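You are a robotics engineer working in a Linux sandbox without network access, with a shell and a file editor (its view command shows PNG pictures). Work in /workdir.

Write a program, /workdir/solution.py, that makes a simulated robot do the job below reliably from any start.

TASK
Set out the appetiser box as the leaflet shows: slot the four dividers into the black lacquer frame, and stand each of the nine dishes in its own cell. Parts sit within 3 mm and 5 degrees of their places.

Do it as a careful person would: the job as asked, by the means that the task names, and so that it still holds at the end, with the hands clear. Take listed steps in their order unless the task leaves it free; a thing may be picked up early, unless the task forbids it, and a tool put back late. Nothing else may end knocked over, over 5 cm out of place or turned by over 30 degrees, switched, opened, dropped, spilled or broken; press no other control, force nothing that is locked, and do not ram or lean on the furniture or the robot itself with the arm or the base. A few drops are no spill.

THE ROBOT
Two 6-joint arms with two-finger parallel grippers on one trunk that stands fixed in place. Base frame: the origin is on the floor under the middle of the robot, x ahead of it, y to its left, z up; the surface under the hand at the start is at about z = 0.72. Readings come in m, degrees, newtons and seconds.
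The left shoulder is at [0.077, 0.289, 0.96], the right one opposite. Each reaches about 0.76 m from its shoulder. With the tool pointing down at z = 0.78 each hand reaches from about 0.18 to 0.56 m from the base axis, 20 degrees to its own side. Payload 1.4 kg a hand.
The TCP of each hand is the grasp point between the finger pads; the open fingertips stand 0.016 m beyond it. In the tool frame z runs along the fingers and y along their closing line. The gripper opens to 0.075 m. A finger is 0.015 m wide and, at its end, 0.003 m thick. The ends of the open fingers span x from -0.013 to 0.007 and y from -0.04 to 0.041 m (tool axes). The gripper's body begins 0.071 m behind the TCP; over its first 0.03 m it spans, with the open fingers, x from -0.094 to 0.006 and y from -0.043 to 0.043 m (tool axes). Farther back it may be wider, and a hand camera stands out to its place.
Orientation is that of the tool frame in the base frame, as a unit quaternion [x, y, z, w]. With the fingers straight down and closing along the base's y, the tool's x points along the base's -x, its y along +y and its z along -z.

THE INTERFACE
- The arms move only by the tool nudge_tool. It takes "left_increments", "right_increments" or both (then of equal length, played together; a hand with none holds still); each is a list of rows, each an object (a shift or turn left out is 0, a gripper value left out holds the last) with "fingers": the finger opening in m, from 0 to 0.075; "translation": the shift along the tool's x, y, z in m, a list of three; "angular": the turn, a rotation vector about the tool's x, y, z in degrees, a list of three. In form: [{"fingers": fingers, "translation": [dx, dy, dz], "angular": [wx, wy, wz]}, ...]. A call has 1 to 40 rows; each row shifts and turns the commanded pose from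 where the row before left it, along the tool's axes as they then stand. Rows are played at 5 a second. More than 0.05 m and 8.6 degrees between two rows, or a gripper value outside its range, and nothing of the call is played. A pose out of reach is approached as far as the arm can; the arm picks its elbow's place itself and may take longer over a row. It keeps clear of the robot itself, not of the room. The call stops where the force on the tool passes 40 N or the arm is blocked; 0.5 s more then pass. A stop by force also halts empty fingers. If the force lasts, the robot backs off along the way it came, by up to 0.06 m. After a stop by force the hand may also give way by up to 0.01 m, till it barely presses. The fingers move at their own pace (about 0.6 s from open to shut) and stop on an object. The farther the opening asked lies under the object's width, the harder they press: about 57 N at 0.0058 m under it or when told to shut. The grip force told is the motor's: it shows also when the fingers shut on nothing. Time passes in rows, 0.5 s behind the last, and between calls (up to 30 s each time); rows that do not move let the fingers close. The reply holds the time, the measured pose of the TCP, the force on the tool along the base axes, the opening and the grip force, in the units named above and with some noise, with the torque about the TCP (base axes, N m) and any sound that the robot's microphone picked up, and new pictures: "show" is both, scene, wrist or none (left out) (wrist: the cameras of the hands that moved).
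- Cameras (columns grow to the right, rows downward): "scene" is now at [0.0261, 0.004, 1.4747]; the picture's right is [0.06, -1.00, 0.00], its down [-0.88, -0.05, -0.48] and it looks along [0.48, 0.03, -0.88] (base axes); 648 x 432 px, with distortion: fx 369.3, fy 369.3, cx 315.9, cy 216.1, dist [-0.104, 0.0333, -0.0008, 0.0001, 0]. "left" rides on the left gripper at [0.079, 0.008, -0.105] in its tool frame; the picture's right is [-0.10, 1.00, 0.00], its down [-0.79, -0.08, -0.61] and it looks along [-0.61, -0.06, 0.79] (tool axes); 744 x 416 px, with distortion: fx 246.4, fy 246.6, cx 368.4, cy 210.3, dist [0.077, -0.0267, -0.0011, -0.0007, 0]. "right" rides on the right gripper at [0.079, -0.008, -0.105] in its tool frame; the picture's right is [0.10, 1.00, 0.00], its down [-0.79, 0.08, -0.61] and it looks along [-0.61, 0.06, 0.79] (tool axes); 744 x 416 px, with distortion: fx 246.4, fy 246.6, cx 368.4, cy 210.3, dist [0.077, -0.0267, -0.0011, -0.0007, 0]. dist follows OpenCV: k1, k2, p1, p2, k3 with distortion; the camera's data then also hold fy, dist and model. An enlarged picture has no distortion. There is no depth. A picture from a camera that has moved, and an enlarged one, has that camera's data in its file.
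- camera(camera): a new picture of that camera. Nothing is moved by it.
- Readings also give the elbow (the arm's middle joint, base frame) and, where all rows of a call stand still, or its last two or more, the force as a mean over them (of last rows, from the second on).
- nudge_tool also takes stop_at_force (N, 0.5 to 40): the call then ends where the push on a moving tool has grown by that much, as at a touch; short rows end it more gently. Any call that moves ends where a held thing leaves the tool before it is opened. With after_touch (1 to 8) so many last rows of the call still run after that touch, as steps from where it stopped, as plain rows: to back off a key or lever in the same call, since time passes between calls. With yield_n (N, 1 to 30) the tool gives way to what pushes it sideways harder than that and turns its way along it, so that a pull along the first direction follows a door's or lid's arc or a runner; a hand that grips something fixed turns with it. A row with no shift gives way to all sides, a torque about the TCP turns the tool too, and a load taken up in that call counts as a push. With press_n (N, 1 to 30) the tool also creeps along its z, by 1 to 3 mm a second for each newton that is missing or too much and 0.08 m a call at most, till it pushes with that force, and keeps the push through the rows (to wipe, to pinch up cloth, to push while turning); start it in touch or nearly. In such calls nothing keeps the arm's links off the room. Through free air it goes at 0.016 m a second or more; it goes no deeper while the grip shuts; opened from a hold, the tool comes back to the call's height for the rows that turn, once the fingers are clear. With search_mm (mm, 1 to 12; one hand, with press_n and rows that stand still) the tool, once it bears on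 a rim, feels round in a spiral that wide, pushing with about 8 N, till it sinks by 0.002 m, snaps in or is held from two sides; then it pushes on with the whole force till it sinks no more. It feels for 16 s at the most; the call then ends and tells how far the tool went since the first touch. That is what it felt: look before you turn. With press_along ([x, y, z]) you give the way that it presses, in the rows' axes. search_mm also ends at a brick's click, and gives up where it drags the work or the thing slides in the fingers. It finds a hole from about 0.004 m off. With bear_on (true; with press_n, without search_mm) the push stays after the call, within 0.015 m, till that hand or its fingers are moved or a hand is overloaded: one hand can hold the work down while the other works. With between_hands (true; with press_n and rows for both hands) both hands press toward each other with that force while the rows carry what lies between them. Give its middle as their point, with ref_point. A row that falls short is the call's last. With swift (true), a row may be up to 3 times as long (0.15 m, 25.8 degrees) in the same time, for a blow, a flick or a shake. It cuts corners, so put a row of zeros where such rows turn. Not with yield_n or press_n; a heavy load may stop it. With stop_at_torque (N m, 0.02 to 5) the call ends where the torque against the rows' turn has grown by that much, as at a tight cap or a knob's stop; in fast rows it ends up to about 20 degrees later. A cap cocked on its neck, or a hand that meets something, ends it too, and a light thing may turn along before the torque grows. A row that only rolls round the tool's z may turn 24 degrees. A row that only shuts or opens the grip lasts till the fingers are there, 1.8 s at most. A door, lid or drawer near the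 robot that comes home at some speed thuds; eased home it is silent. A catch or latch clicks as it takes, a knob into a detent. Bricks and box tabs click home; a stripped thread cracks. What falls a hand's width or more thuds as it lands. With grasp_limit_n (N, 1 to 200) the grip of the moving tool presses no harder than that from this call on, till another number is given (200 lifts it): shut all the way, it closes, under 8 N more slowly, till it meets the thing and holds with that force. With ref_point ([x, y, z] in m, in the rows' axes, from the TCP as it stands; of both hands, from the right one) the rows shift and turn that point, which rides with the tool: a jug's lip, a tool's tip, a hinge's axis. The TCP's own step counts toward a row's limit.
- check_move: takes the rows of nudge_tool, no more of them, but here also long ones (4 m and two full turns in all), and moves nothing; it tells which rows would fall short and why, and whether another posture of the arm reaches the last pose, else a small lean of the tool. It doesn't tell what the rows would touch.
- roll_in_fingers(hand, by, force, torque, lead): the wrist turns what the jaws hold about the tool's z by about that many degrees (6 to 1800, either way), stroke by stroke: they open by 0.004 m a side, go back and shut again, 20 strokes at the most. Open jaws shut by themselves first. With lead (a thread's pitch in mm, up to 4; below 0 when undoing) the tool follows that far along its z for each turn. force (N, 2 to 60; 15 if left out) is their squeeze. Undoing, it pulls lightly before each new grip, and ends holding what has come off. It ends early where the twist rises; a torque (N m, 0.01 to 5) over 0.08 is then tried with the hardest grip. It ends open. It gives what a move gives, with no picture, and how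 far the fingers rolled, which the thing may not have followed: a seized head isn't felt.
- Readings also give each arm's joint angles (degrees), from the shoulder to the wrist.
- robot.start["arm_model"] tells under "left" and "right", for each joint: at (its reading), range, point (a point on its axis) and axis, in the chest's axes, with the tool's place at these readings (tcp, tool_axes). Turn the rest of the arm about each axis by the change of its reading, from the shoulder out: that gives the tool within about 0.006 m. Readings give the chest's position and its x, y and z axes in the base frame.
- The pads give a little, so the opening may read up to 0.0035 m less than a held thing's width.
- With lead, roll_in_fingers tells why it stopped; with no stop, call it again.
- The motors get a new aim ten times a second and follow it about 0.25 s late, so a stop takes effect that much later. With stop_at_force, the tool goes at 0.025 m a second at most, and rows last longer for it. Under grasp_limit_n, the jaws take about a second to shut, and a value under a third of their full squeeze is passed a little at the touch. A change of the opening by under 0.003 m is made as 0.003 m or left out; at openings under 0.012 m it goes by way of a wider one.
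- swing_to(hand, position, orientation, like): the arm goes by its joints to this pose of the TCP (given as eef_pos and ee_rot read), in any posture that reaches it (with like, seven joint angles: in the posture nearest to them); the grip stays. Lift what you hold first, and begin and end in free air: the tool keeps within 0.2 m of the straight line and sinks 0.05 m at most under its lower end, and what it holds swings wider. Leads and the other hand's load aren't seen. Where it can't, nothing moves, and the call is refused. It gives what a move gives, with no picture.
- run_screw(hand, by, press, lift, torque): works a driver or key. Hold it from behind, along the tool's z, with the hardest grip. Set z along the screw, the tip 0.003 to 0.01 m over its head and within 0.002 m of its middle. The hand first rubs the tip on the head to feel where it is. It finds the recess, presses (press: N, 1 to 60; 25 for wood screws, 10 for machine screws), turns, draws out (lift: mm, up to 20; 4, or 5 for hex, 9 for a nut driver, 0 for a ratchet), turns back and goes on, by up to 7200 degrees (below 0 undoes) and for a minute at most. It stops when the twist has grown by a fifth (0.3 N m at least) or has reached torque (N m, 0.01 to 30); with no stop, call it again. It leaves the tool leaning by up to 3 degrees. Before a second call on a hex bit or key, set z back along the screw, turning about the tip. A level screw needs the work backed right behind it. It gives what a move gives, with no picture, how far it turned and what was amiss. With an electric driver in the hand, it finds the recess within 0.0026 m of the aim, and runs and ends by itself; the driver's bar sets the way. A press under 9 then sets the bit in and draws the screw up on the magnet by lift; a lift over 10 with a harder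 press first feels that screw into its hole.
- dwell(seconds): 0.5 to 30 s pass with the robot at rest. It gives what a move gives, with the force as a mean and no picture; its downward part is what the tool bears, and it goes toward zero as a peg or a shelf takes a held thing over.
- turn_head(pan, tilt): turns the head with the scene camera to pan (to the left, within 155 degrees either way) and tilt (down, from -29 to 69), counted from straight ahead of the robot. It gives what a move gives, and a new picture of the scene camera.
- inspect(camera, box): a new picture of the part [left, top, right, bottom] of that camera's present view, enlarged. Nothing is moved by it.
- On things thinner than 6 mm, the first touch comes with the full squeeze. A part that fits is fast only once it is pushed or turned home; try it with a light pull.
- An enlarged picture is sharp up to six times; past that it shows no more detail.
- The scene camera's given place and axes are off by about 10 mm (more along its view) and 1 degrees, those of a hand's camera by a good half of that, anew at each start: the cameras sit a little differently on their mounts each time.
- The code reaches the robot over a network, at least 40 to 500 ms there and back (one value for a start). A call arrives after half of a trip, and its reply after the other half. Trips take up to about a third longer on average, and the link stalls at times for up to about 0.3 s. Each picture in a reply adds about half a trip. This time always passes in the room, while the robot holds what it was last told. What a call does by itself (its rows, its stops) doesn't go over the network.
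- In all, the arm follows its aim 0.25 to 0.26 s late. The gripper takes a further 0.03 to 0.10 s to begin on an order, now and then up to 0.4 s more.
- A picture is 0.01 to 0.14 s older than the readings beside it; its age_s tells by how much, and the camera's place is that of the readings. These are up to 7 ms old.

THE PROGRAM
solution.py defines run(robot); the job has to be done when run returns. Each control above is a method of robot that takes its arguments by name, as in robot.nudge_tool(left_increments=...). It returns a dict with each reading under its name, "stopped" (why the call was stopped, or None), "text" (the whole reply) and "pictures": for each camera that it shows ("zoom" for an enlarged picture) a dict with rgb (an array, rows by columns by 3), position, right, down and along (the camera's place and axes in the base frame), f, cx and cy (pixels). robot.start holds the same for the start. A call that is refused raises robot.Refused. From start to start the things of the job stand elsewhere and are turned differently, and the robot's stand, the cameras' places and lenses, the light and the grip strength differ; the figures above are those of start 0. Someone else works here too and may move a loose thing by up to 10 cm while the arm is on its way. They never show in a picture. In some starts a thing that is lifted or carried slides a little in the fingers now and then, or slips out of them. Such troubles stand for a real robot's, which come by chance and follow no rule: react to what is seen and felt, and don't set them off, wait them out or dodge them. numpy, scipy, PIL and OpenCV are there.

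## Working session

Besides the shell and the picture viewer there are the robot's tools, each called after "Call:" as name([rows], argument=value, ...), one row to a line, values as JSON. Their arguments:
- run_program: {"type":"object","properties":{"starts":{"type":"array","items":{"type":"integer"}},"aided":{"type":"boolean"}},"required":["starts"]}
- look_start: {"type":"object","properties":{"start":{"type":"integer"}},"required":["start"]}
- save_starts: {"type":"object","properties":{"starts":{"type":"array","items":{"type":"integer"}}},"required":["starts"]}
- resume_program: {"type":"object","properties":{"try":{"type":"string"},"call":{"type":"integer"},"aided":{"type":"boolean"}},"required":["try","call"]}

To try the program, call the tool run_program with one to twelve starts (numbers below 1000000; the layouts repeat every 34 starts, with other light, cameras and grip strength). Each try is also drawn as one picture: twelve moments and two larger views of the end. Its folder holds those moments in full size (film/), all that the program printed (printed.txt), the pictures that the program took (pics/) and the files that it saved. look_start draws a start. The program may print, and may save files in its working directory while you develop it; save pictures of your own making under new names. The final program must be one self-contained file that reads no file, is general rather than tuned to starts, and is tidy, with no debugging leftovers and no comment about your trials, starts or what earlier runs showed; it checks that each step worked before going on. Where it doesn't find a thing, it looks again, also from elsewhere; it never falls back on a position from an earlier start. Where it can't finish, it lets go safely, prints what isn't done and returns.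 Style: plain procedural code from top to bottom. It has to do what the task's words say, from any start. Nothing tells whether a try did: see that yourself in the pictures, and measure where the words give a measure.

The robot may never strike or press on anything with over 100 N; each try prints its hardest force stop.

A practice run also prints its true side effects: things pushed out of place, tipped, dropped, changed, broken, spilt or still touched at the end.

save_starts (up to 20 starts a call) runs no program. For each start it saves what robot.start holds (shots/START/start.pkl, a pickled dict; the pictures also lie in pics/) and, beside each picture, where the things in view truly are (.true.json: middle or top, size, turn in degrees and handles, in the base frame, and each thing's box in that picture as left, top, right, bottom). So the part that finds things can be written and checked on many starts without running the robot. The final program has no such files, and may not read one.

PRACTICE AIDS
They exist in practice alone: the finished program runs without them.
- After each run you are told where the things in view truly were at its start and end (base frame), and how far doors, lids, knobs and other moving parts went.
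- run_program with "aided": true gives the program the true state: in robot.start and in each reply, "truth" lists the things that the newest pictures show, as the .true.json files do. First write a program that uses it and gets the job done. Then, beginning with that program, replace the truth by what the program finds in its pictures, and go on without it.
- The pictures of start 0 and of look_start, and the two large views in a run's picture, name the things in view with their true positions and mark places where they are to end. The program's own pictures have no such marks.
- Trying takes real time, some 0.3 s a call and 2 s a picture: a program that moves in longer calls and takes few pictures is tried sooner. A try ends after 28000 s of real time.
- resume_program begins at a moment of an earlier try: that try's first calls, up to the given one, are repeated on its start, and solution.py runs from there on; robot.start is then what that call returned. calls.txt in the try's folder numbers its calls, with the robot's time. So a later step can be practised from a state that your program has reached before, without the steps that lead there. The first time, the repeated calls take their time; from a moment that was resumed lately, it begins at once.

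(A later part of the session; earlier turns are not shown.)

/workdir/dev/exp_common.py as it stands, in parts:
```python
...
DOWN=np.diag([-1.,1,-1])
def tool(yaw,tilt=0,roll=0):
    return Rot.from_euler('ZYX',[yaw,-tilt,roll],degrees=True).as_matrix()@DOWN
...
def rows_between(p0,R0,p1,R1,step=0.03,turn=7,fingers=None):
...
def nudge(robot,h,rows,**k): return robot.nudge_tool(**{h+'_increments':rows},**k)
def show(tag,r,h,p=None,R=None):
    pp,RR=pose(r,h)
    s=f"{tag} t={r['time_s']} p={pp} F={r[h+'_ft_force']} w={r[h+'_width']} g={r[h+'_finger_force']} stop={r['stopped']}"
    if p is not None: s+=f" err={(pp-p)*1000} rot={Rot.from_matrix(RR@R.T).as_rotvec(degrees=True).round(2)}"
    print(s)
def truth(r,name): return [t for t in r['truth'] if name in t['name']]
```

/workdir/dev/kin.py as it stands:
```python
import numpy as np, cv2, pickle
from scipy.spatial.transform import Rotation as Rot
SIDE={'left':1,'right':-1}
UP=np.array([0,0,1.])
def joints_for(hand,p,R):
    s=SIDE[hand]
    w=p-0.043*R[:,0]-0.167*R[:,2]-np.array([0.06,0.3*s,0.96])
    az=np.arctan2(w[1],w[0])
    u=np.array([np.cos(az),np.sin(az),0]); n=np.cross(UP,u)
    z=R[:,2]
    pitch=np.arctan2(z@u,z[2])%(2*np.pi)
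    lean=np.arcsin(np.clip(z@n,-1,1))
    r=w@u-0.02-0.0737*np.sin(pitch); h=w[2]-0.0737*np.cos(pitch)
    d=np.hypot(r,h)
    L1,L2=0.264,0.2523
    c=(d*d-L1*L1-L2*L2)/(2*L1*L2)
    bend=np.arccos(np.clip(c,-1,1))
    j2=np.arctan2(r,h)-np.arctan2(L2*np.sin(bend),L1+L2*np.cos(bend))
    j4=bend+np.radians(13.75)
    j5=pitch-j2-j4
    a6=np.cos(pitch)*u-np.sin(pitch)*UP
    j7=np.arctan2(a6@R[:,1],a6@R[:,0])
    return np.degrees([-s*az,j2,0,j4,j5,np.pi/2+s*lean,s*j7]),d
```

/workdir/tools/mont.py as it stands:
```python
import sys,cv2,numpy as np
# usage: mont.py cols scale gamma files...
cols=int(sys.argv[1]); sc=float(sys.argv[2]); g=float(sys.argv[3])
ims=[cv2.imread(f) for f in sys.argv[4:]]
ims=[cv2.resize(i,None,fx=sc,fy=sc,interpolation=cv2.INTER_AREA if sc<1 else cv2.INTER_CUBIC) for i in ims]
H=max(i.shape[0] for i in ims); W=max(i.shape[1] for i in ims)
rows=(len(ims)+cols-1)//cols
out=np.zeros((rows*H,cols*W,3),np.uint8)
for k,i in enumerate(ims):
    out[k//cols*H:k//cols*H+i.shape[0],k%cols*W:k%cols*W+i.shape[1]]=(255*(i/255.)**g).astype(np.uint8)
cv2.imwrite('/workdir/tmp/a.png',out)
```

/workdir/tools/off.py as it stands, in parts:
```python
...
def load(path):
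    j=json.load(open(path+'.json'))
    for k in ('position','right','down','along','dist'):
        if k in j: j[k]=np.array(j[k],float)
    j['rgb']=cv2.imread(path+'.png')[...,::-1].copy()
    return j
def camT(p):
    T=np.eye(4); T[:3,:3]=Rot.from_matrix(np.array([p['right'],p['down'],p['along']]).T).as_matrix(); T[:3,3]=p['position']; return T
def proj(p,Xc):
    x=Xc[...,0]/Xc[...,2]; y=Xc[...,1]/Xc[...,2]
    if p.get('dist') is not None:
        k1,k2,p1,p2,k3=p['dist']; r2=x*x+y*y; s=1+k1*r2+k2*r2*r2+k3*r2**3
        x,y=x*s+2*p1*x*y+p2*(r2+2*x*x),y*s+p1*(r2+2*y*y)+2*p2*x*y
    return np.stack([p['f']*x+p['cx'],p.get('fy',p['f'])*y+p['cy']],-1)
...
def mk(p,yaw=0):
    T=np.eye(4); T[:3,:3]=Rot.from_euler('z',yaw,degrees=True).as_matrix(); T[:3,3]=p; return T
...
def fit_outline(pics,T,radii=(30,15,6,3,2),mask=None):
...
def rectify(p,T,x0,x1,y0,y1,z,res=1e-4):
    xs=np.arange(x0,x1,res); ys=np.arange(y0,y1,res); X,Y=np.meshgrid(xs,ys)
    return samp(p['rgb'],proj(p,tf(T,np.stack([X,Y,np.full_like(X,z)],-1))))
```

View /workdir/tmp/a.png

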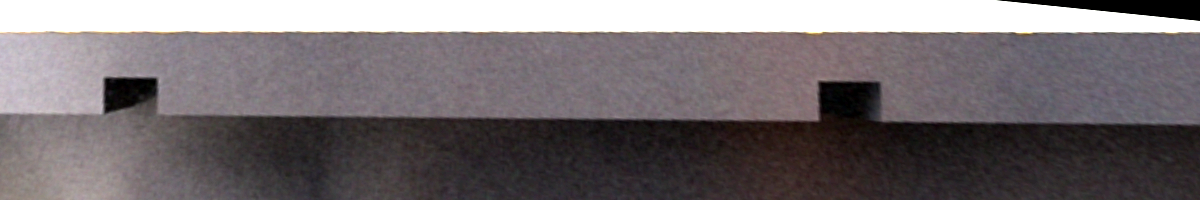

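```bash
cd /workdir; cat >> dev/exp_common.py <<'E'
class Arm:
    def __init__(s,robot,h): s.robot=robot; s.h=h
    def swing(s,p,R):
        s.p=np.array(p,float); s.R=R; s.r=swing(s.robot,s.h,s.p,R); return s.r
    def go(s,p=None,R=None,d=None,step=0.03,fingers=None,tag=None,**k):
        p=s.p if p is None else np.array(p,float); R=s.R if R is None else R
        if d is not None: p=p+d
        s.r=nudge(s.robot,s.h,rows_between(s.p,s.R,p,R,step=step,fingers=fingers),**k); s.p,s.R=p,R
        if tag: show(tag,s.r,s.h,p,R)
        return s.r
    def grip(s,w,tag=None,**k):
        s.r=nudge(s.robot,s.h,[{'fingers':w}],**k)
        if tag: show(tag,s.r,s.h,s.p,s.R)
        return s.r
    def pic(s): return s.robot.camera(camera=s.h)
    def zoom(s,box): return s.robot.inspect(camera=s.h,box=box)
E
cat > dev/e1.py <<'E'
def run(robot):
    L,Rr=Arm(robot,'left'),Arm(robot,'right')
    L.swing([0.25,0.45,1.0],DOWN); Rr.swing([0.25,-0.45,1.0],DOWN)
    r=robot.turn_head(pan=0,tilt=58)
    F=truth(r,'frame')[0]; c=np.array(F['centre']); yaw=F['yaw']
    R=tool(yaw); ex=Rot.from_euler('z',yaw+90,degrees=True).apply([1,0,0])
    g=c-0.112*ex
    L.swing(g+[0,0,0.10],R)
    L.go(d=[0,0,-0.05],fingers=0.04); L.pic()
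    L.go(d=[0,0,-0.035],tag='down'); L.pic()
    L.grip(0,tag='shut'); L.pic()
    r=L.go(d=[-0.09,0,0],step=0.01,tag='drag'); 
    r=L.pic(); print(truth(r,'frame'))
    L.go(d=[0,0,0.01],step=0.01,tag='lift'); r=robot.dwell(seconds=1); show('dw',r,'left'); print(r['left_ft_torque']); r=L.pic(); print(truth(r,'frame'))
    L.go(d=[0,0,-0.01],step=0.01,tag='lower')
    L.grip(0.04); L.go(d=[0,0,0.08],fingers=0.075)
    r=L.pic(); c=np.array(truth(r,'frame')[0]['centre']); print(truth(r,'frame'))
    L.go(c+[-0.03,0.03,0.10],tool(-43,-15),tag='view'); L.pic()
    for b in ([186,0,558,208],[250,0,436,104],[150,60,336,164],[420,60,606,164],[330,0,516,104]): L.zoom(b)
    L.go([0.36,0.04,0.78],tool(60,5),tag='side'); L.pic(); L.zoom([186,0,558,208]);  L.zoom([280,30,466,134])
    L.grip(0.005); L.pic(); L.grip(0.03); L.pic(); L.grip(0.052); L.pic()
    Rr.swing([0.22,-0.12,0.80],tool(0,15)); Rr.pic(); Rr.zoom([280,60,466,164])
    Rr.grip(0.005); Rr.pic(); Rr.grip(0.03); Rr.pic(); Rr.grip(0.052); Rr.pic()
E
cat dev/kin.py dev/exp_common.py dev/e1.py > solution.py
```

```text
(no output)
```

Call:
run_program(starts=[4], aided=true)

```text
start 4: the program crashed; ended at 6 s after 4 calls; force stops 0; side effects: none; picture: runs/007_start4/film.png
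truly, at the start (base frame, m): lacquer frame middle [0.551, -0.078, 0.735], turned -88.0 degrees; red divider middle [0.44, 0.298, 0.735], turned 0.0 degrees; pale divider middle [0.44, 0.246, 0.735], turned 0.0 degrees; red divider middle [0.44, 0.194, 0.735], turned 0.0 degrees; pale divider middle [0.44, 0.142, 0.735], turned 0.0 degrees; edamame dish middle [0.364, -0.541, 0.742], turned 144.0 degrees; tofu dish middle [0.501, -0.273, 0.742], turned 90.0 degrees; pumpkin dish middle [0.298, -0.121, 0.742], turned -85.0 degrees; black bean dish middle [0.606, -0.26, 0.742], turned -80.0 degrees; radish dish middle [0.354, -0.313, 0.742], turned -156.0 degrees; roe dish middle [0.304, -0.204, 0.742], turned -56.0 degrees; omelette dish middle [0.263, 0.033, 0.742], turned -136.0 degrees; cucumber dish middle [0.554, -0.458, 0.742], turned 117.0 degrees; plum dish middle [0.634, -0.341, 0.742], turned 64.0 degrees; sushi boat leaflet middle [0.43, 0.741, 0.873], turned 180.0 degrees
truly, at the end (base frame, m): lacquer frame middle [0.551, -0.078, 0.735], turned -88.0 degrees; red divider middle [0.44, 0.298, 0.735], turned 0.0 degrees; pale divider middle [0.44, 0.246, 0.735], turned 0.0 degrees; red divider middle [0.44, 0.194, 0.735], turned 0.0 degrees; pale divider middle [0.44, 0.142, 0.735], turned 0.0 degrees; edamame dish middle [0.364, -0.541, 0.742], turned 144.0 degrees; tofu dish middle [0.501, -0.273, 0.742], turned 90.0 degrees; pumpkin dish middle [0.298, -0.121, 0.742], turned -85.0 degrees; black bean dish middle [0.606, -0.26, 0.742], turned -80.0 degrees; radish dish middle [0.354, -0.313, 0.742], turned -156.0 degrees; roe dish middle [0.304, -0.204, 0.742], turned -56.0 degrees; omelette dish middle [0.263, 0.033, 0.742], turned -136.0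 degrees; cucumber dish middle [0.554, -0.458, 0.742], turned 117.0 degrees; plum dish middle [0.634, -0.341, 0.742], turned 64.0 degrees; sushi boat leaflet middle [0.43, 0.741, 0.873], turned 180.0 degrees
Traceback (most recent call last):
  File "solution.py", line 70, in run
    L.swing(g+[0,0,0.10],R)
    ~~~~~~~^^^^^^^^^^^^^^^^
  File "solution.py", line 50, in swing
    s.p=np.array(p,float); s.R=R; s.r=swing(s.robot,s.h,s.p,R); return s.r
                                      ~~~~~^^^^^^^^^^^^^^^^^^^
  File "solution.py", line 29, in swing
    def swing(robot,h,p,R): return robot.swing_to(hand=h,position=[float(x) for x in p],orientation=[float(x) for x in Rot.from_matrix(R).as_quat()])
                                   ~~~~~~~~~~~~~~^^^^^^^^^^^^^^^^^^^^^^^^^^^^^^^^^^^^^^^^^^^^^^^^^^^^^^^^^^^^^^^^^^^^^^^^^^^^^^^^^^^^^^^^^^^^^^^^^^^^
Refused: it found no way there; nothing moved
```

```bash
cd /workdir; cat >> dev/kin.py <<'E'
def margin(hand,p,R):
    j,d=joints_for(hand,np.array(p,float),R)
    return min((0.5163-d)*1000,88-abs(j[4]),118-abs(j[6]),118-j[1],j[1]+88,175-j[3],88-abs(j[5]-90))
E
cat > tmp/t.py <<'E'
exec(open('dev/kin.py').read()+open('dev/exp_common.py').read())
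def mt(h,x,y,yaw,zs=(0.755,0.80)):
    for t in sorted(range(-40,60),key=abs):
        if all(margin(h,[x,y,z],tool(yaw,t))>6 for z in zs): return f'{t:4d}'
    return '   .'
ys=np.arange(0.30,-0.21,-0.05)
for yaw in (0,-45,-90,45):
    print('left arm, yaw',yaw); print('     ',' '.join(f'{y:4.2f}'[-4:] for y in ys))
    for x in np.arange(0.70,0.24,-0.05): print(f'{x:.2f} ',' '.join(mt('left',x,y,yaw) for y in ys))
E
python3 tmp/t.py
```

```text
left arm, yaw 0
      0.30 0.25 0.20 0.15 0.10 0.05 0.00 0.05 0.10 0.15 0.20
0.70    38   39   40   43   48   54    .    .    .    .    .
0.65    26   27   28   31   35   41   48   58    .    .    .
0.60    15   15   17   20   24   29   36   45   57    .    .
0.55     3    3    5    8   12   18   25   33   44   59    .
0.50     0    0    0    0    0    6   13   22   33   47    .
0.45     0    0    0    0    0    0    1   11   22   37   56
0.40     0    0    0    0    0    0    0    0   11   27   47
0.35     0    0    0    0    0    0    0    0    0   16   38
0.30     0    0    0    0    0    0    0    0    0    4   29
0.25     0    0    0    0    0    0    0    0    0    0   19
left arm, yaw -45
      0.30 0.25 0.20 0.15 0.10 0.05 0.00 0.05 0.10 0.15 0.20
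0.70    51   48   48   49   51   55    .    .    .    .    .
0.65    33   32   32   34   37   41   46   52    .    .    .
0.60    16   16   18   21   24   28   34   40   47   56    .
0.55     0    1    4    8   12   17   23   29   36   45   55
0.50     0    0    0    0    0    6   13   20   27   35   45
0.45     0    0    0    0    0    0    3   11   19   27   37
0.40     0    0    0    0    0    0    0    2   11   20   30
0.35     0    0    0    0    0    0    0    0    4   14   24
0.30     0    0    0    0    0    0    0    0    0    7   18
0.25     0    0    0    0    0    0    0    0    0    2   14
left arm, yaw -90
      0.30 0.25 0.20 0.15 0.10 0.05 0.00 0.05 0.10 0.15 0.20
0.70     .    .    .    .    .    .    .    .    .    .    .
0.65     .    .    .    .    .    .    .    .    .    .    .
0.60     .    .    .    .   59   59    .    .    .    .    .
0.55     0    0    0    2   14   25   35   44   54    .    .
0.50     0    0    0    0    0    3   14   25   36   46   58
0.45     0    0    0    0    0    0    0   11   22   33   44
0.40     0    0    0    0    0    0    0    0   11   23   34
0.35     0    0    0    0    0    0    0    0    2   14   25
0.30     0    0    0    0    0    0    0    0    0    7   19
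0.25     0    0    0    0    0    0    0    0    0    2   14
left arm, yaw 45
      0.30 0.25 0.20 0.15 0.10 0.05 0.00 0.05 0.10 0.15 0.20
0.70    51   56    .    .    .    .    .    .    .    .    .
0.65    33   36   43   54    .    .    .    .    .    .    .
0.60    16   18   21   29   44    .    .    .    .    .    .
0.55     0    0    1    5   14   35    .    .    .    .    .
0.50     0    0    0    0    0    0   25    .    .    .    .
0.45     0    0    0    0    0    0    0   15    .    .    .
0.40     0    0    0    0    0    0    0    0    0    .    .
0.35     0    0    0    0    0    0    0    0    0   -7    .
0.30     0    0    0    0    0    0    0    0    0    0  -19
0.25     0    0    0    0    0    0    0    0    0    0    0
```

```bash
cd /workdir; cat > dev/e1.py <<'E'
def run(robot):
    L,Rr=Arm(robot,'left'),Arm(robot,'right')
    L.swing([0.25,0.45,1.0],DOWN); Rr.swing([0.25,-0.45,1.0],DOWN)
    r=robot.turn_head(pan=0,tilt=58)
    F=truth(r,'frame')[0]; c=np.array(F['centre']); yaw=F['yaw']
    R=tool(yaw+180); ex=Rot.from_euler('z',yaw+90,degrees=True).apply([1,0,0])
    g=c-0.112*ex
    A=Rr
    A.swing(g+[0,0,0.10],R)
    A.go(d=[0,0,-0.05],fingers=0.04); A.pic()
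    A.go(d=[0,0,-0.035],tag='down'); A.pic()
    A.grip(0,tag='shut'); A.pic()
    r=A.go(d=[-0.09,0,0],step=0.01,tag='drag'); 
    r=A.pic(); print(truth(r,'frame'))
    A.go(d=[0,0,0.015],step=0.01,tag='lift'); r=robot.dwell(seconds=1); show('dw',r,'right'); print(r['right_ft_torque']); r=A.pic(); print(truth(r,'frame'))
    A.go(d=[0,0,-0.015],step=0.01,tag='lower')
    A.grip(0.04); A.go(d=[0,0,0.08],fingers=0.075)
    r=A.pic(); c=np.array(truth(r,'frame')[0]['centre']); print(truth(r,'frame'))
    A.go(c+[-0.04,-0.04,0.11],tool(47,-15),tag='view'); A.pic()
    for b in ([186,0,558,208],[250,0,436,104],[150,60,336,164],[420,60,606,164],[330,0,516,104]): A.zoom(b)
    A.go(A.p+[0,0,0.05]); A.go([0.27,-0.135,0.88],tool(20,15)); A.go(d=[0,0,-0.075]); A.pic(); A.zoom([280,60,466,164])
    A.grip(0.005); A.pic(); A.grip(0.03); A.pic(); A.grip(0.052); A.pic()
    L.swing([0.40,0.20,0.85],tool(-80,15))
    L.go(d=[0,0,-0.06],tag='side'); L.pic(); L.zoom([186,0,558,208]);  L.zoom([280,30,466,134])
    L.grip(0.005); L.pic(); L.grip(0.03); L.pic(); L.grip(0.052); L.pic()
E
cat dev/kin.py dev/exp_common.py dev/e1.py > solution.py
```

```text
(no output)
```

Call:
run_program(starts=[4], aided=true)

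```text
start 4: the program ran to its end; ended at 58 s after 48 calls; force stops 0; side effects: none; picture: runs/008_start4/film.png
truly, at the start (base frame, m): lacquer frame middle [0.551, -0.078, 0.735], turned -88.0 degrees; red divider middle [0.44, 0.298, 0.735], turned 0.0 degrees; pale divider middle [0.44, 0.246, 0.735], turned 0.0 degrees; red divider middle [0.44, 0.194, 0.735], turned 0.0 degrees; pale divider middle [0.44, 0.142, 0.735], turned 0.0 degrees; edamame dish middle [0.364, -0.541, 0.742], turned 144.0 degrees; tofu dish middle [0.501, -0.273, 0.742], turned 90.0 degrees; pumpkin dish middle [0.298, -0.121, 0.742], turned -85.0 degrees; black bean dish middle [0.606, -0.26, 0.742], turned -80.0 degrees; radish dish middle [0.354, -0.313, 0.742], turned -156.0 degrees; roe dish middle [0.304, -0.204, 0.742], turned -56.0 degrees; omelette dish middle [0.263, 0.033, 0.742], turned -136.0 degrees; cucumber dish middle [0.554, -0.458, 0.742], turned 117.0 degrees; plum dish middle [0.634, -0.341, 0.742], turned 64.0 degrees; sushi boat leaflet middle [0.43, 0.741, 0.873], turned 180.0 degrees
truly, at the end (base frame, m): lacquer frame middle [0.461, -0.068, 0.735], turned -81.0 degrees; red divider middle [0.44, 0.298, 0.735], turned 0.0 degrees; pale divider middle [0.44, 0.246, 0.735], turned 0.0 degrees; red divider middle [0.44, 0.194, 0.735], turned 0.0 degrees; pale divider middle [0.44, 0.142, 0.735], turned 0.0 degrees; edamame dish middle [0.364, -0.541, 0.742], turned 144.0 degrees; tofu dish middle [0.501, -0.273, 0.742], turned 90.0 degrees; pumpkin dish middle [0.298, -0.121, 0.742], turned -85.0 degrees; black bean dish middle [0.606, -0.26, 0.742], turned -80.0 degrees; radish dish middle [0.354, -0.313, 0.742],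 turned -156.0 degrees; roe dish middle [0.304, -0.204, 0.742], turned -56.0 degrees; omelette dish middle [0.263, 0.033, 0.742], turned -136.0 degrees; cucumber dish middle [0.554, -0.458, 0.742], turned 117.0 degrees; plum dish middle [0.634, -0.341, 0.742], turned 64.0 degrees
down t=10.4 p=[ 0.4383 -0.0814  0.7513] F=[-1.2, -0.1, 1.6] w=0.0399 g=0.1 stop=None err=[-0.7682  0.5087  1.3   ] rot=[ 0.24 -0.08 -0.22]
shut t=12.8 p=[ 0.4341 -0.083   0.7502] F=[-2.7, -0.9, 0.0] w=0.0089 g=54.6 stop=None err=[-4.9682 -1.0913  0.2   ] rot=[-0.1   0.89 -1.84]
drag t=16.2 p=[ 0.3552 -0.0818  0.7506] F=[5.9, 2.3, 0.5] w=0.0089 g=54.9 stop=None err=[6.1318 0.1087 0.6   ] rot=[ 0.1  -1.05  0.92]
[{'name': 'lacquer frame', 'centre': [0.475, -0.067, 0.739], 'size': [0.234, 0.234, 0.03], 'yaw': -80.0, 'tilt': 2, 'foot_top_z': [0.72, 0.758]}]
lift t=18.3 p=[ 0.3403 -0.0837  0.7603] F=[-0.6, -0.1, -5.8] w=0.0089 g=54.8 stop=None err=[-8.7682 -1.7913 -4.7   ] rot=[0.04 2.51 0.75]
dw t=20.3 p=[ 0.3402 -0.0831  0.7608] F=[2.0, 0.8, -6.0] w=0.0089 g=55.3 stop=None
[-0.09, 0.49, 0.08]
[{'name': 'lacquer frame', 'centre': [0.457, -0.069, 0.74], 'size': [0.234, 0.234, 0.03], 'yaw': -80.0, 'tilt': 2, 'foot_top_z': [0.72, 0.76]}]
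lower t=22.5 p=[ 0.3435 -0.0832  0.7506] F=[-3.2, 0.6, 2.2] w=0.0089 g=54.9 stop=None err=[-5.5682 -1.2913  0.6   ] rot=[0.05 1.54 0.11]
[{'name': 'lacquer frame', 'centre': [0.461, -0.068, 0.735], 'size': [0.234, 0.234, 0.03], 'yaw': -81.0, 'tilt': 0, 'foot_top_z': [0.72, 0.75]}]
view t=28.9 p=[ 0.4207 -0.108   0.8453] F=[-4.4, -3.7, 1.1] w=0.0749 g=0.1 stop=None err=[-0.3  0.   0.3] rot=[ 0.37 -0.16  0.32]
side t=49.3 p=[0.4003 0.2007 0.7918] F=[0.6, 0.2, 1.6] w=0.0749 g=0.0 stop=None err=[0.3 0.7 1.8] rot=[ 0.24 -0.15  0.5 ]
```

```bash
cd /workdir; ls runs/008_start4/pics | grep png | tr '\n' ' '; cd runs/008_start4/pics; python3 /workdir/tools/mont.py 2 0.9 0.7 008_right.png 020_right.png 022_zoom.png 030_zoom.png 040_left.png 041_zoom.png 042_zoom.png 044_left.png
```

```text
000_left.png 000_right.png 000_scene.png 003_scene.png 006_right.png 009_right.png 011_right.png 014_right.png 017_right.png 022_right.png 025_right.png 026_zoom.png 027_zoom.png 028_zoom.png 029_zoom.png 030_zoom.png 035_right.png 036_zoom.png 039_right.png 041_right.png 043_right.png 047_left.png 048_zoom.png 049_zoom.png 052_left.png 054_left.png 056_left.png [ WARN:0@0.006] global loadsave.cpp:275 findDecoder imread_('008_right.png'): can't open/read file: check file path/integrity
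[ WARN:0@0.006] global loadsave.cpp:275 findDecoder imread_('020_right.png'): can't open/read file: check file path/integrity
[ WARN:0@0.006] global loadsave.cpp:275 findDecoder imread_('022_zoom.png'): can't open/read file: check file path/integrity
[ WARN:0@0.014] global loadsave.cpp:275 findDecoder imread_('040_left.png'): can't open/read file: check file path/integrity
[ WARN:0@0.014] global loadsave.cpp:275 findDecoder imread_('041_zoom.png'): can't open/read file: check file path/integrity
[ WARN:0@0.014] global loadsave.cpp:275 findDecoder imread_('042_zoom.png'): can't open/read file: check file path/integrity
[ WARN:0@0.014] global loadsave.cpp:275 findDecoder imread_('044_left.png'): can't open/read file: check file path/integrity
Traceback (most recent call last):
  File "/workdir/tools/mont.py", line 5, in <module>
    ims=[cv2.resize(i,None,fx=sc,fy=sc,interpolation=cv2.INTER_AREA if sc<1 else cv2.INTER_CUBIC) for i in ims]
         ~~~~~~~~~~^^^^^^^^^^^^^^^^^^^^^^^^^^^^^^^^^^^^^^^^^^^^^^^^^^^^^^^^^^^^^^^^^^^^^^^^^^^^^^
cv2.error: OpenCV(4.12.0) /io/opencv/modules/imgproc/src/resize.cpp:4208: error: (-215:Assertion failed) !ssize.empty() in function 'resize'
```

```bash
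cd /workdir/runs/008_start4/pics; python3 /workdir/tools/mont.py 2 0.9 0.7 009_right.png 025_right.png 036_zoom.png 043_right.png 047_left.png 048_zoom.png 049_zoom.png 052_left.png
```

```text
(no output)
```

View /workdir/tmp/a.png

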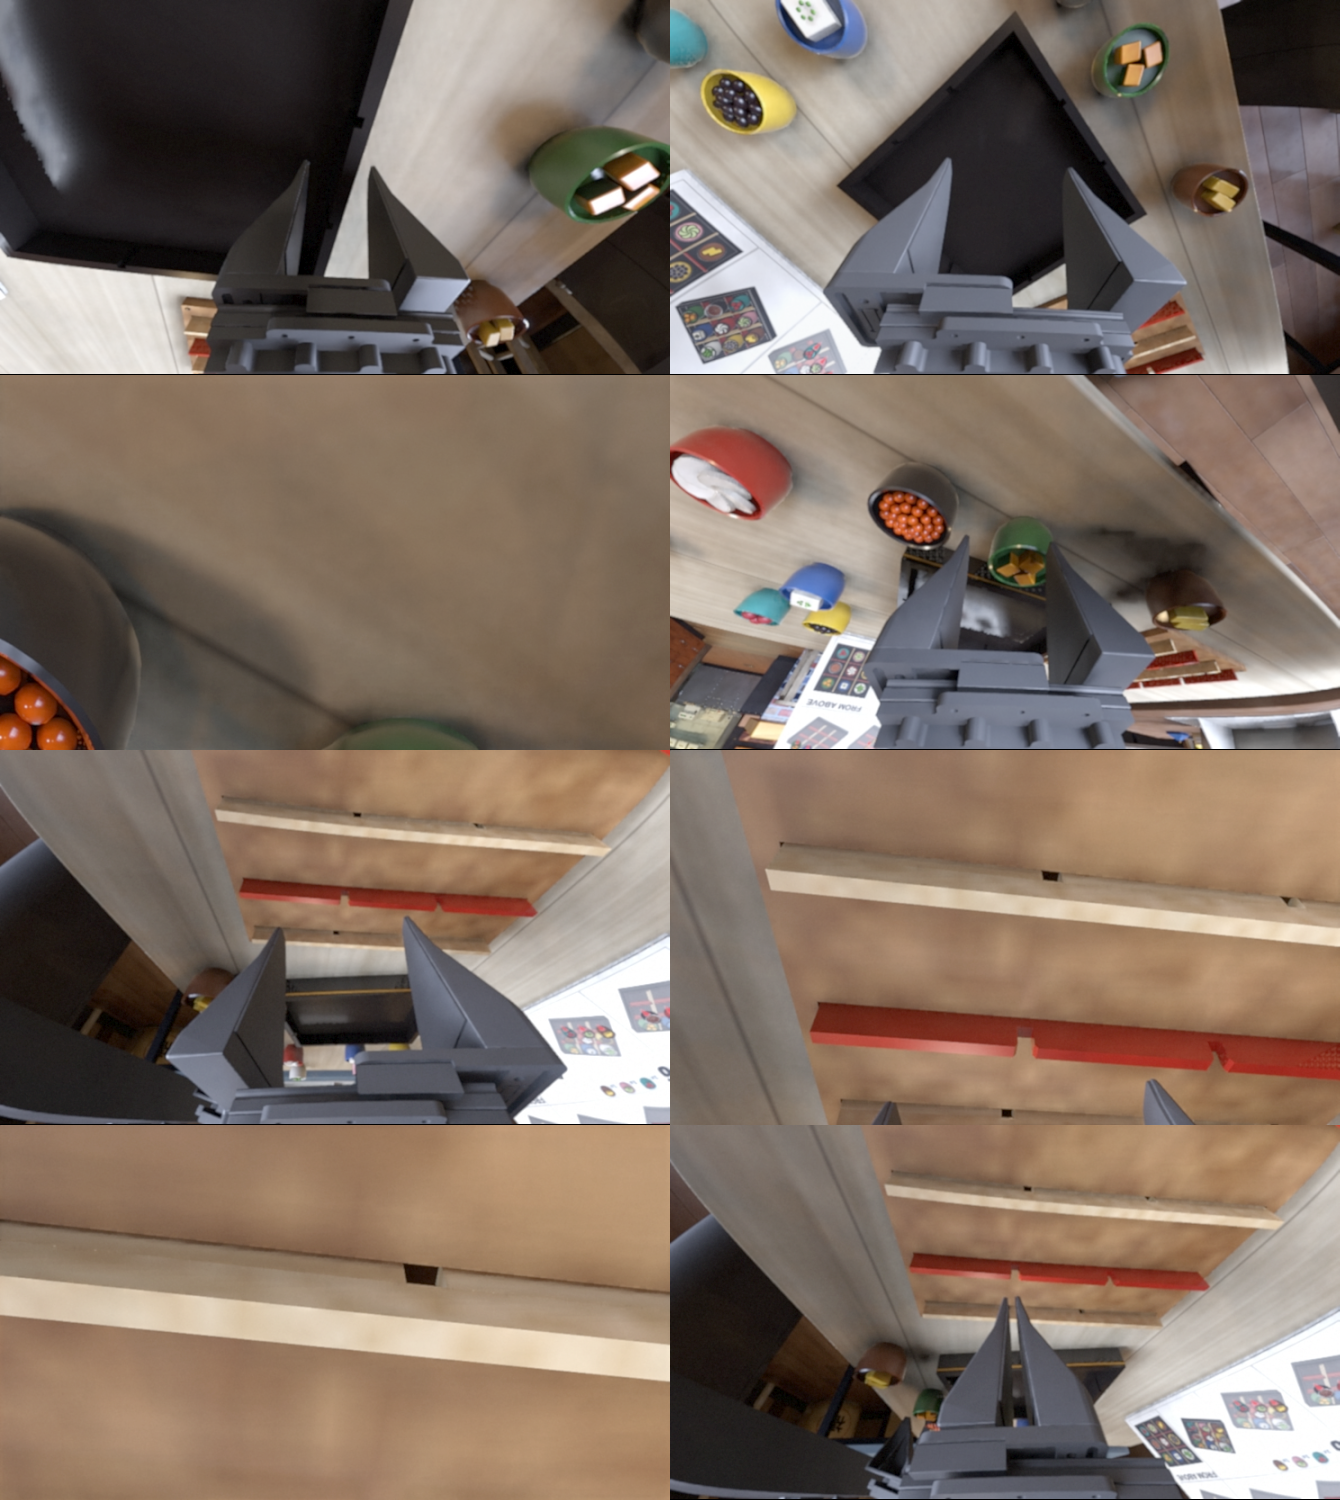

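```bash
cd /workdir; cat > tmp/t.py <<'E'
import sys; sys.path.insert(0,'tools')
from off import *
F=mk([0.461,-0.068,0.72],-81)
M=np.zeros((416,744),np.uint8)
cv2.fillPoly(M,[np.array(x) for x in ([(310,168),(320,190),(320,330),(160,330),(160,300)],[(440,175),(580,290),(590,330),(425,360)],[(160,295),(400,305),(400,340),(600,340),(600,416),(160,416)])],1)
D='runs/008_start4/pics/'
p=load(D+'025_right'); zs=[load(D+f'0{i}_zoom') for i in range(26,31)]
def m(Xc):
    u=np.clip(np.nan_to_num(proj(p,Xc)),0,[743,415]).astype(int); return M[u[:,1],u[:,0]]==0
T0=np.linalg.inv(camT(p))@F
T,e,n=fit_outline([p],T0,radii=(40,30,20,12,6,3,2,2),mask=m)
for ps in ([p],zs,):
    T,e,n=fit_outline(ps,T,radii=(3,2,1),mask=m)
    C=F@np.linalg.inv(T); Dd=C@np.linalg.inv(camT(p))
    print(e,n,(C[:3,3]-p['position'])*1000,Rot.from_matrix(Dd[:3,:3]).as_rotvec(degrees=True))
print([(z['f'],z['cx'],z['cy']) for z in zs])
out=[]
for k in range(4):
    Tk=T@mk([0,0,0],90*k)
    for z in zs:
        im=rectify(z,Tk,-0.12,-0.10,-0.06,0.06,0.03)
        im=np.ascontiguousarray(im.transpose(1,0,2))
        if (im.sum(2)>0).mean()>0.6 and im[:25].mean()>80 and im[40:].mean()<60: out.append(np.clip(im[...,::-1]*4.,0,255).astype(np.uint8))
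cv2.imwrite('tmp/a.png',np.vstack(out[:5]))
E
python3 tmp/t.py
```

```text
0.04725363835947132 202 [16.0995  0.4696  5.4617] [-2.538   0.0358  7.0016]
0.15350704797464193 328 [16.1848  0.1257  5.4269] [-2.5046  0.0033  6.992 ]
[(509.3, 364.6, 418.8), (1009.7, 471.6, 832.7), (1005.3, 862.5, 596.6), (1006.2, -194.8, 596.5), (1013.6, 155.4, 833.9)]Traceback (most recent call last):
  File "/workdir/tmp/t.py", line 24, in <module>
    cv2.imwrite('tmp/a.png',np.vstack(out[:5]))
                            ~~~~~~~~~^^^^^^^^^
    return _nx.concatenate(arrs, 0, dtype=dtype, casting=casting)
           ~~~~~~~~~~~~~~~^^^^^^^^^^^^^^^^^^^^^^^^^^^^^^^^^^^^^^^
ValueError: need at least one array to concatenate
```

View /workdir/tmp/a.png

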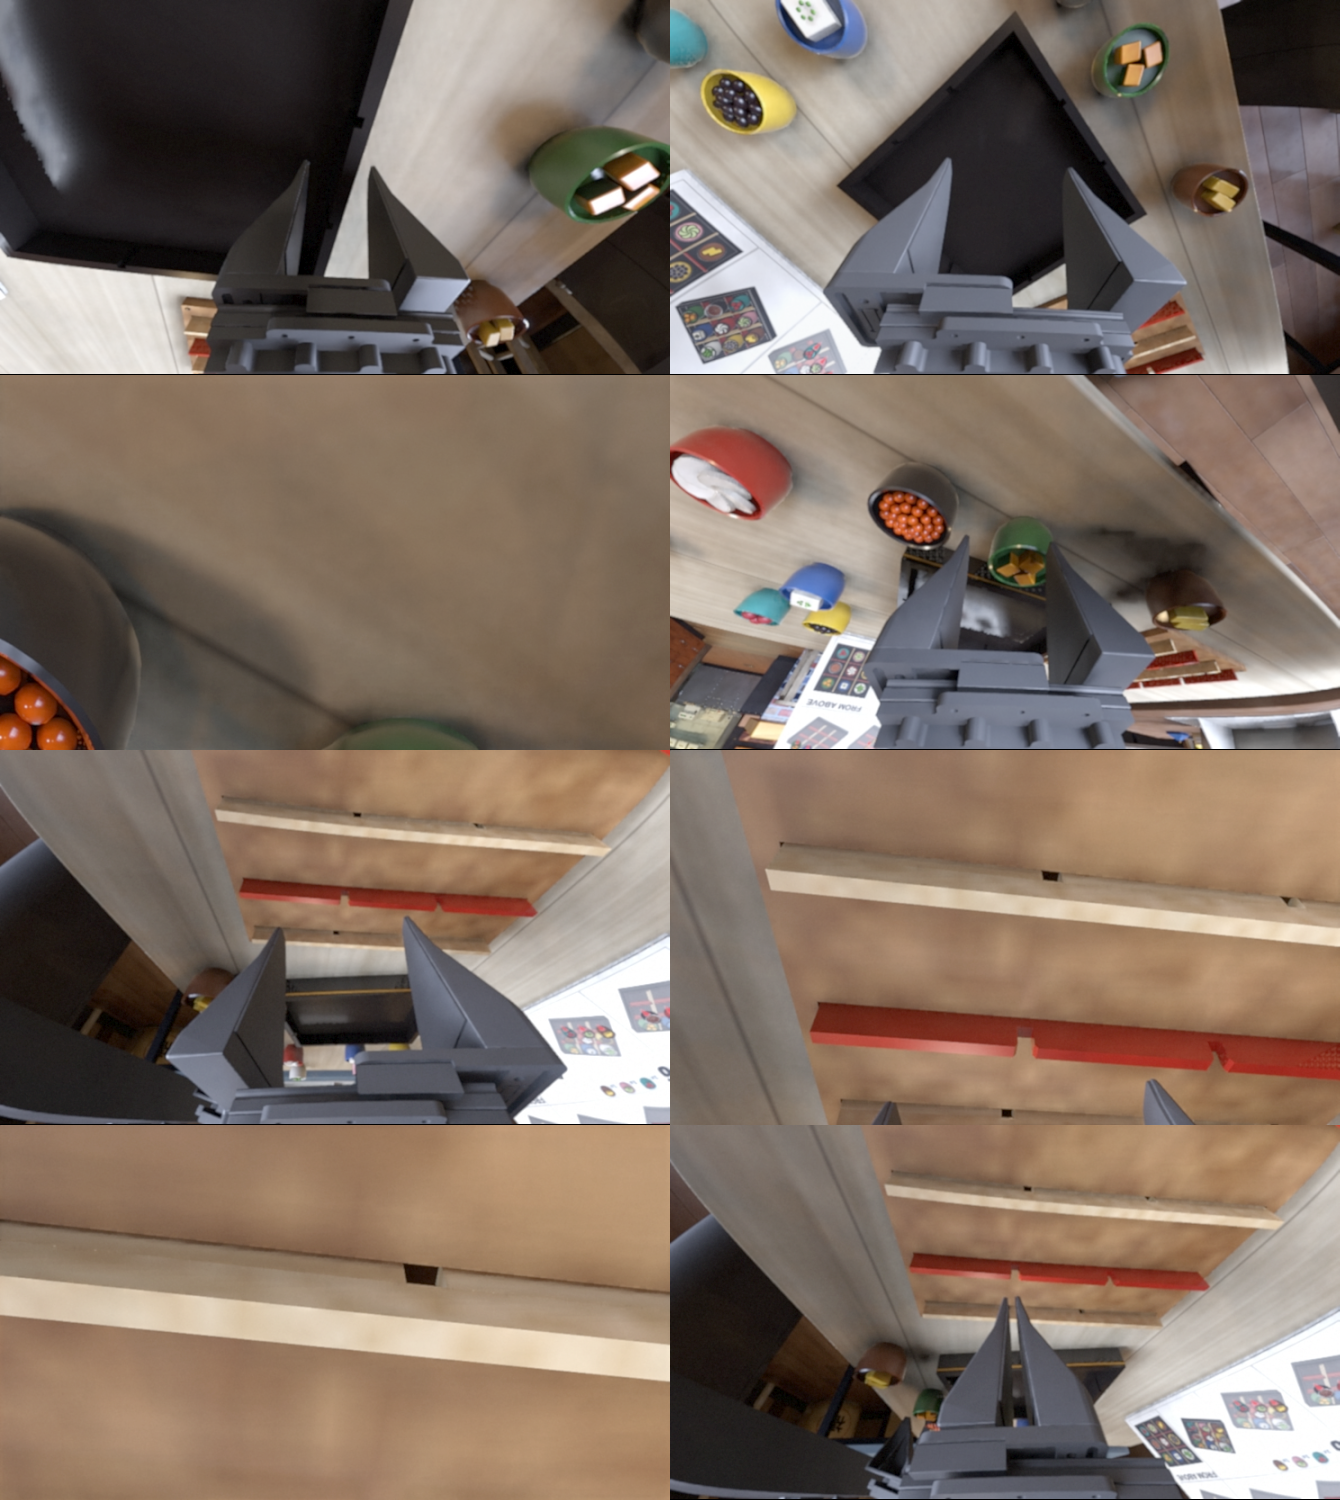

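```bash
cd /workdir; sed -i '/^out=\[\]/,$d' tmp/t.py; cat >> tmp/t.py <<'E'
def edges(prof,x0,n=4):
    d=ndi.gaussian_filter1d(prof,1.5,order=1); a=np.abs(d)
    k=[i for i in range(1,len(a)-1) if a[i]>a[i-1] and a[i]>=a[i+1]]
    k=sorted(sorted(k,key=lambda i:-a[i])[:n]); return [(round(x0+0.1*i,1),round(float(d[i]),1)) for i in k]
for k in range(4):
    Tk=T@mk([0,0,0],90*k)
    for i,z in enumerate(zs):
        g=rectify(z,Tk,-0.12,-0.10,-0.06,0.06,0.03).mean(2).T
        for y0 in (235,965):
            s=g[:,y0-100:y0+100]
            if s.min()>0 and s[:20].mean()>60:
                print(k,i,'wall',edges(s[:,:40].mean(1),-120,2),'groove',edges(s[:,85:115].mean(1),-120,2),'along',edges(s[95:115].mean(0),(y0-100)/10-60,2))
E
python3 tmp/t.py
```

```text
0.04725363835947132 202 [16.0995  0.4696  5.4617] [-2.538   0.0358  7.0016]
0.15350704797464193 328 [16.1848  0.1257  5.4269] [-2.5046  0.0033  6.992 ]
[(509.3, 364.6, 418.8), (1009.7, 471.6, 832.7), (1005.3, 862.5, 596.6), (1006.2, -194.8, 596.5), (1013.6, 155.4, 833.9)]
2 0 wall [(-119.4, -0.8), (-117.0, -6.2)] groove [(-117.0, -5.6), (-112.1, -1.0)] along [(-40.1, -0.6), (-34.3, 1.2)]
```

```bash
cd /workdir; sed -i 's/if s.min()>0 and s\[:20\].mean()>60:/if (s>0).mean()>0.9 and s[:20].mean()>40:/; s/edges(s\[:,:40\].mean(1),-120,2)/edges(s[50:,:40].mean(1),-115,1)/; s/edges(s\[:,85:115\].mean(1),-120,2)/edges(s[50:,85:115].mean(1),-115,1)/' tmp/t.py; python3 tmp/t.py | tail -n +4
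cat > tmp/t2.py <<'E'
import sys; sys.path.insert(0,'tools')
from off import *
import pickle
# rack geometry from the left wrist view: pose from the top corners of the dividers
z=load('runs/008_start4/pics/036_zoom'); print(z['f'])
E
```

```text
1 0 wall [(-107.9, -2.1)] groove [(-111.9, -2.2)] along [(-39.7, -2.2), (-33.8, 2.0)]
1 3 wall [(-108.0, -4.0)] groove [(-112.0, -4.2)] along [(-39.6, -4.2), (-33.7, 3.8)]
2 0 wall [(-105.1, -0.3)] groove [(-112.1, -1.0)] along [(-40.1, -0.6), (-34.3, 1.2)]
2 0 wall [(-108.0, -0.9)] groove [(-112.1, -1.5)] along [(33.6, -1.5), (39.5, 1.9)]
2 2 wall [(-108.0, -1.1)] groove [(-112.0, -2.2)] along [(33.7, -2.2), (39.6, 3.1)]
```

```bash
cd /workdir; cat > dev/e1.py <<'E'
def run(robot):
    rng=np.random.default_rng(0)
    A={h:Arm(robot,h) for h in SIDE}
    for h,s in SIDE.items(): A[h].swing([0.25,s*0.45,1.0],DOWN)
    r=robot.turn_head(pan=0,tilt=58)
    F=truth(r,'frame')[0]; c=np.array(F['centre'])
    log=[]
    def rec(h,tag):
        r=A[h].pic(); log.append((h,tag,{k:v for k,v in r.items() if k not in('text',)},A[h].p,A[h].R))
    for h,s in SIDE.items():
        a=A[h]; n=0
        while n<14:
            yaw=-s*rng.uniform(-40,120); tilt=rng.uniform(-20,20); R=tool(yaw,tilt,rng.uniform(-12,12))
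            d=rng.uniform(0.2,0.30); look=R@np.array([-0.35,0,0.93])
            p=c+[0,0,0.015]-d*look-R@[0.079,0,-0.105]+rng.normal(0,0.02,3)
            if p[2]<0.80 or margin(h,p,R)<8 or (p+R@[0.1,0,-0.1])[0]>0.55: continue
            try: a.swing(p,R)
            except robot.Refused as e: print('ref',p,yaw,tilt); continue
            rec(h,'far'); n+=1
            if n==14:
                for d in ([0.004,0,0],[-0.004,0,0],[0,0.004,0],[0,-0.004,0],[0,0,0.004],[0,0,-0.004]):
                    a.go(d=d); rec(h,'near')
                for w in ([2,0,0],[-2,0,0],[0,2,0],[0,-2,0],[0,0,2],[0,0,-2]):
                    a.go(R=a.R@Rot.from_rotvec(w,degrees=True).as_matrix()); rec(h,'near')
        a.swing([0.25,s*0.45,1.0],DOWN)
    pickle.dump((F,robot.start['arm_model'],log),open('log.pkl','wb'))
E
cat dev/kin.py dev/exp_common.py dev/e1.py > solution.py
```

```text
(no output)
```

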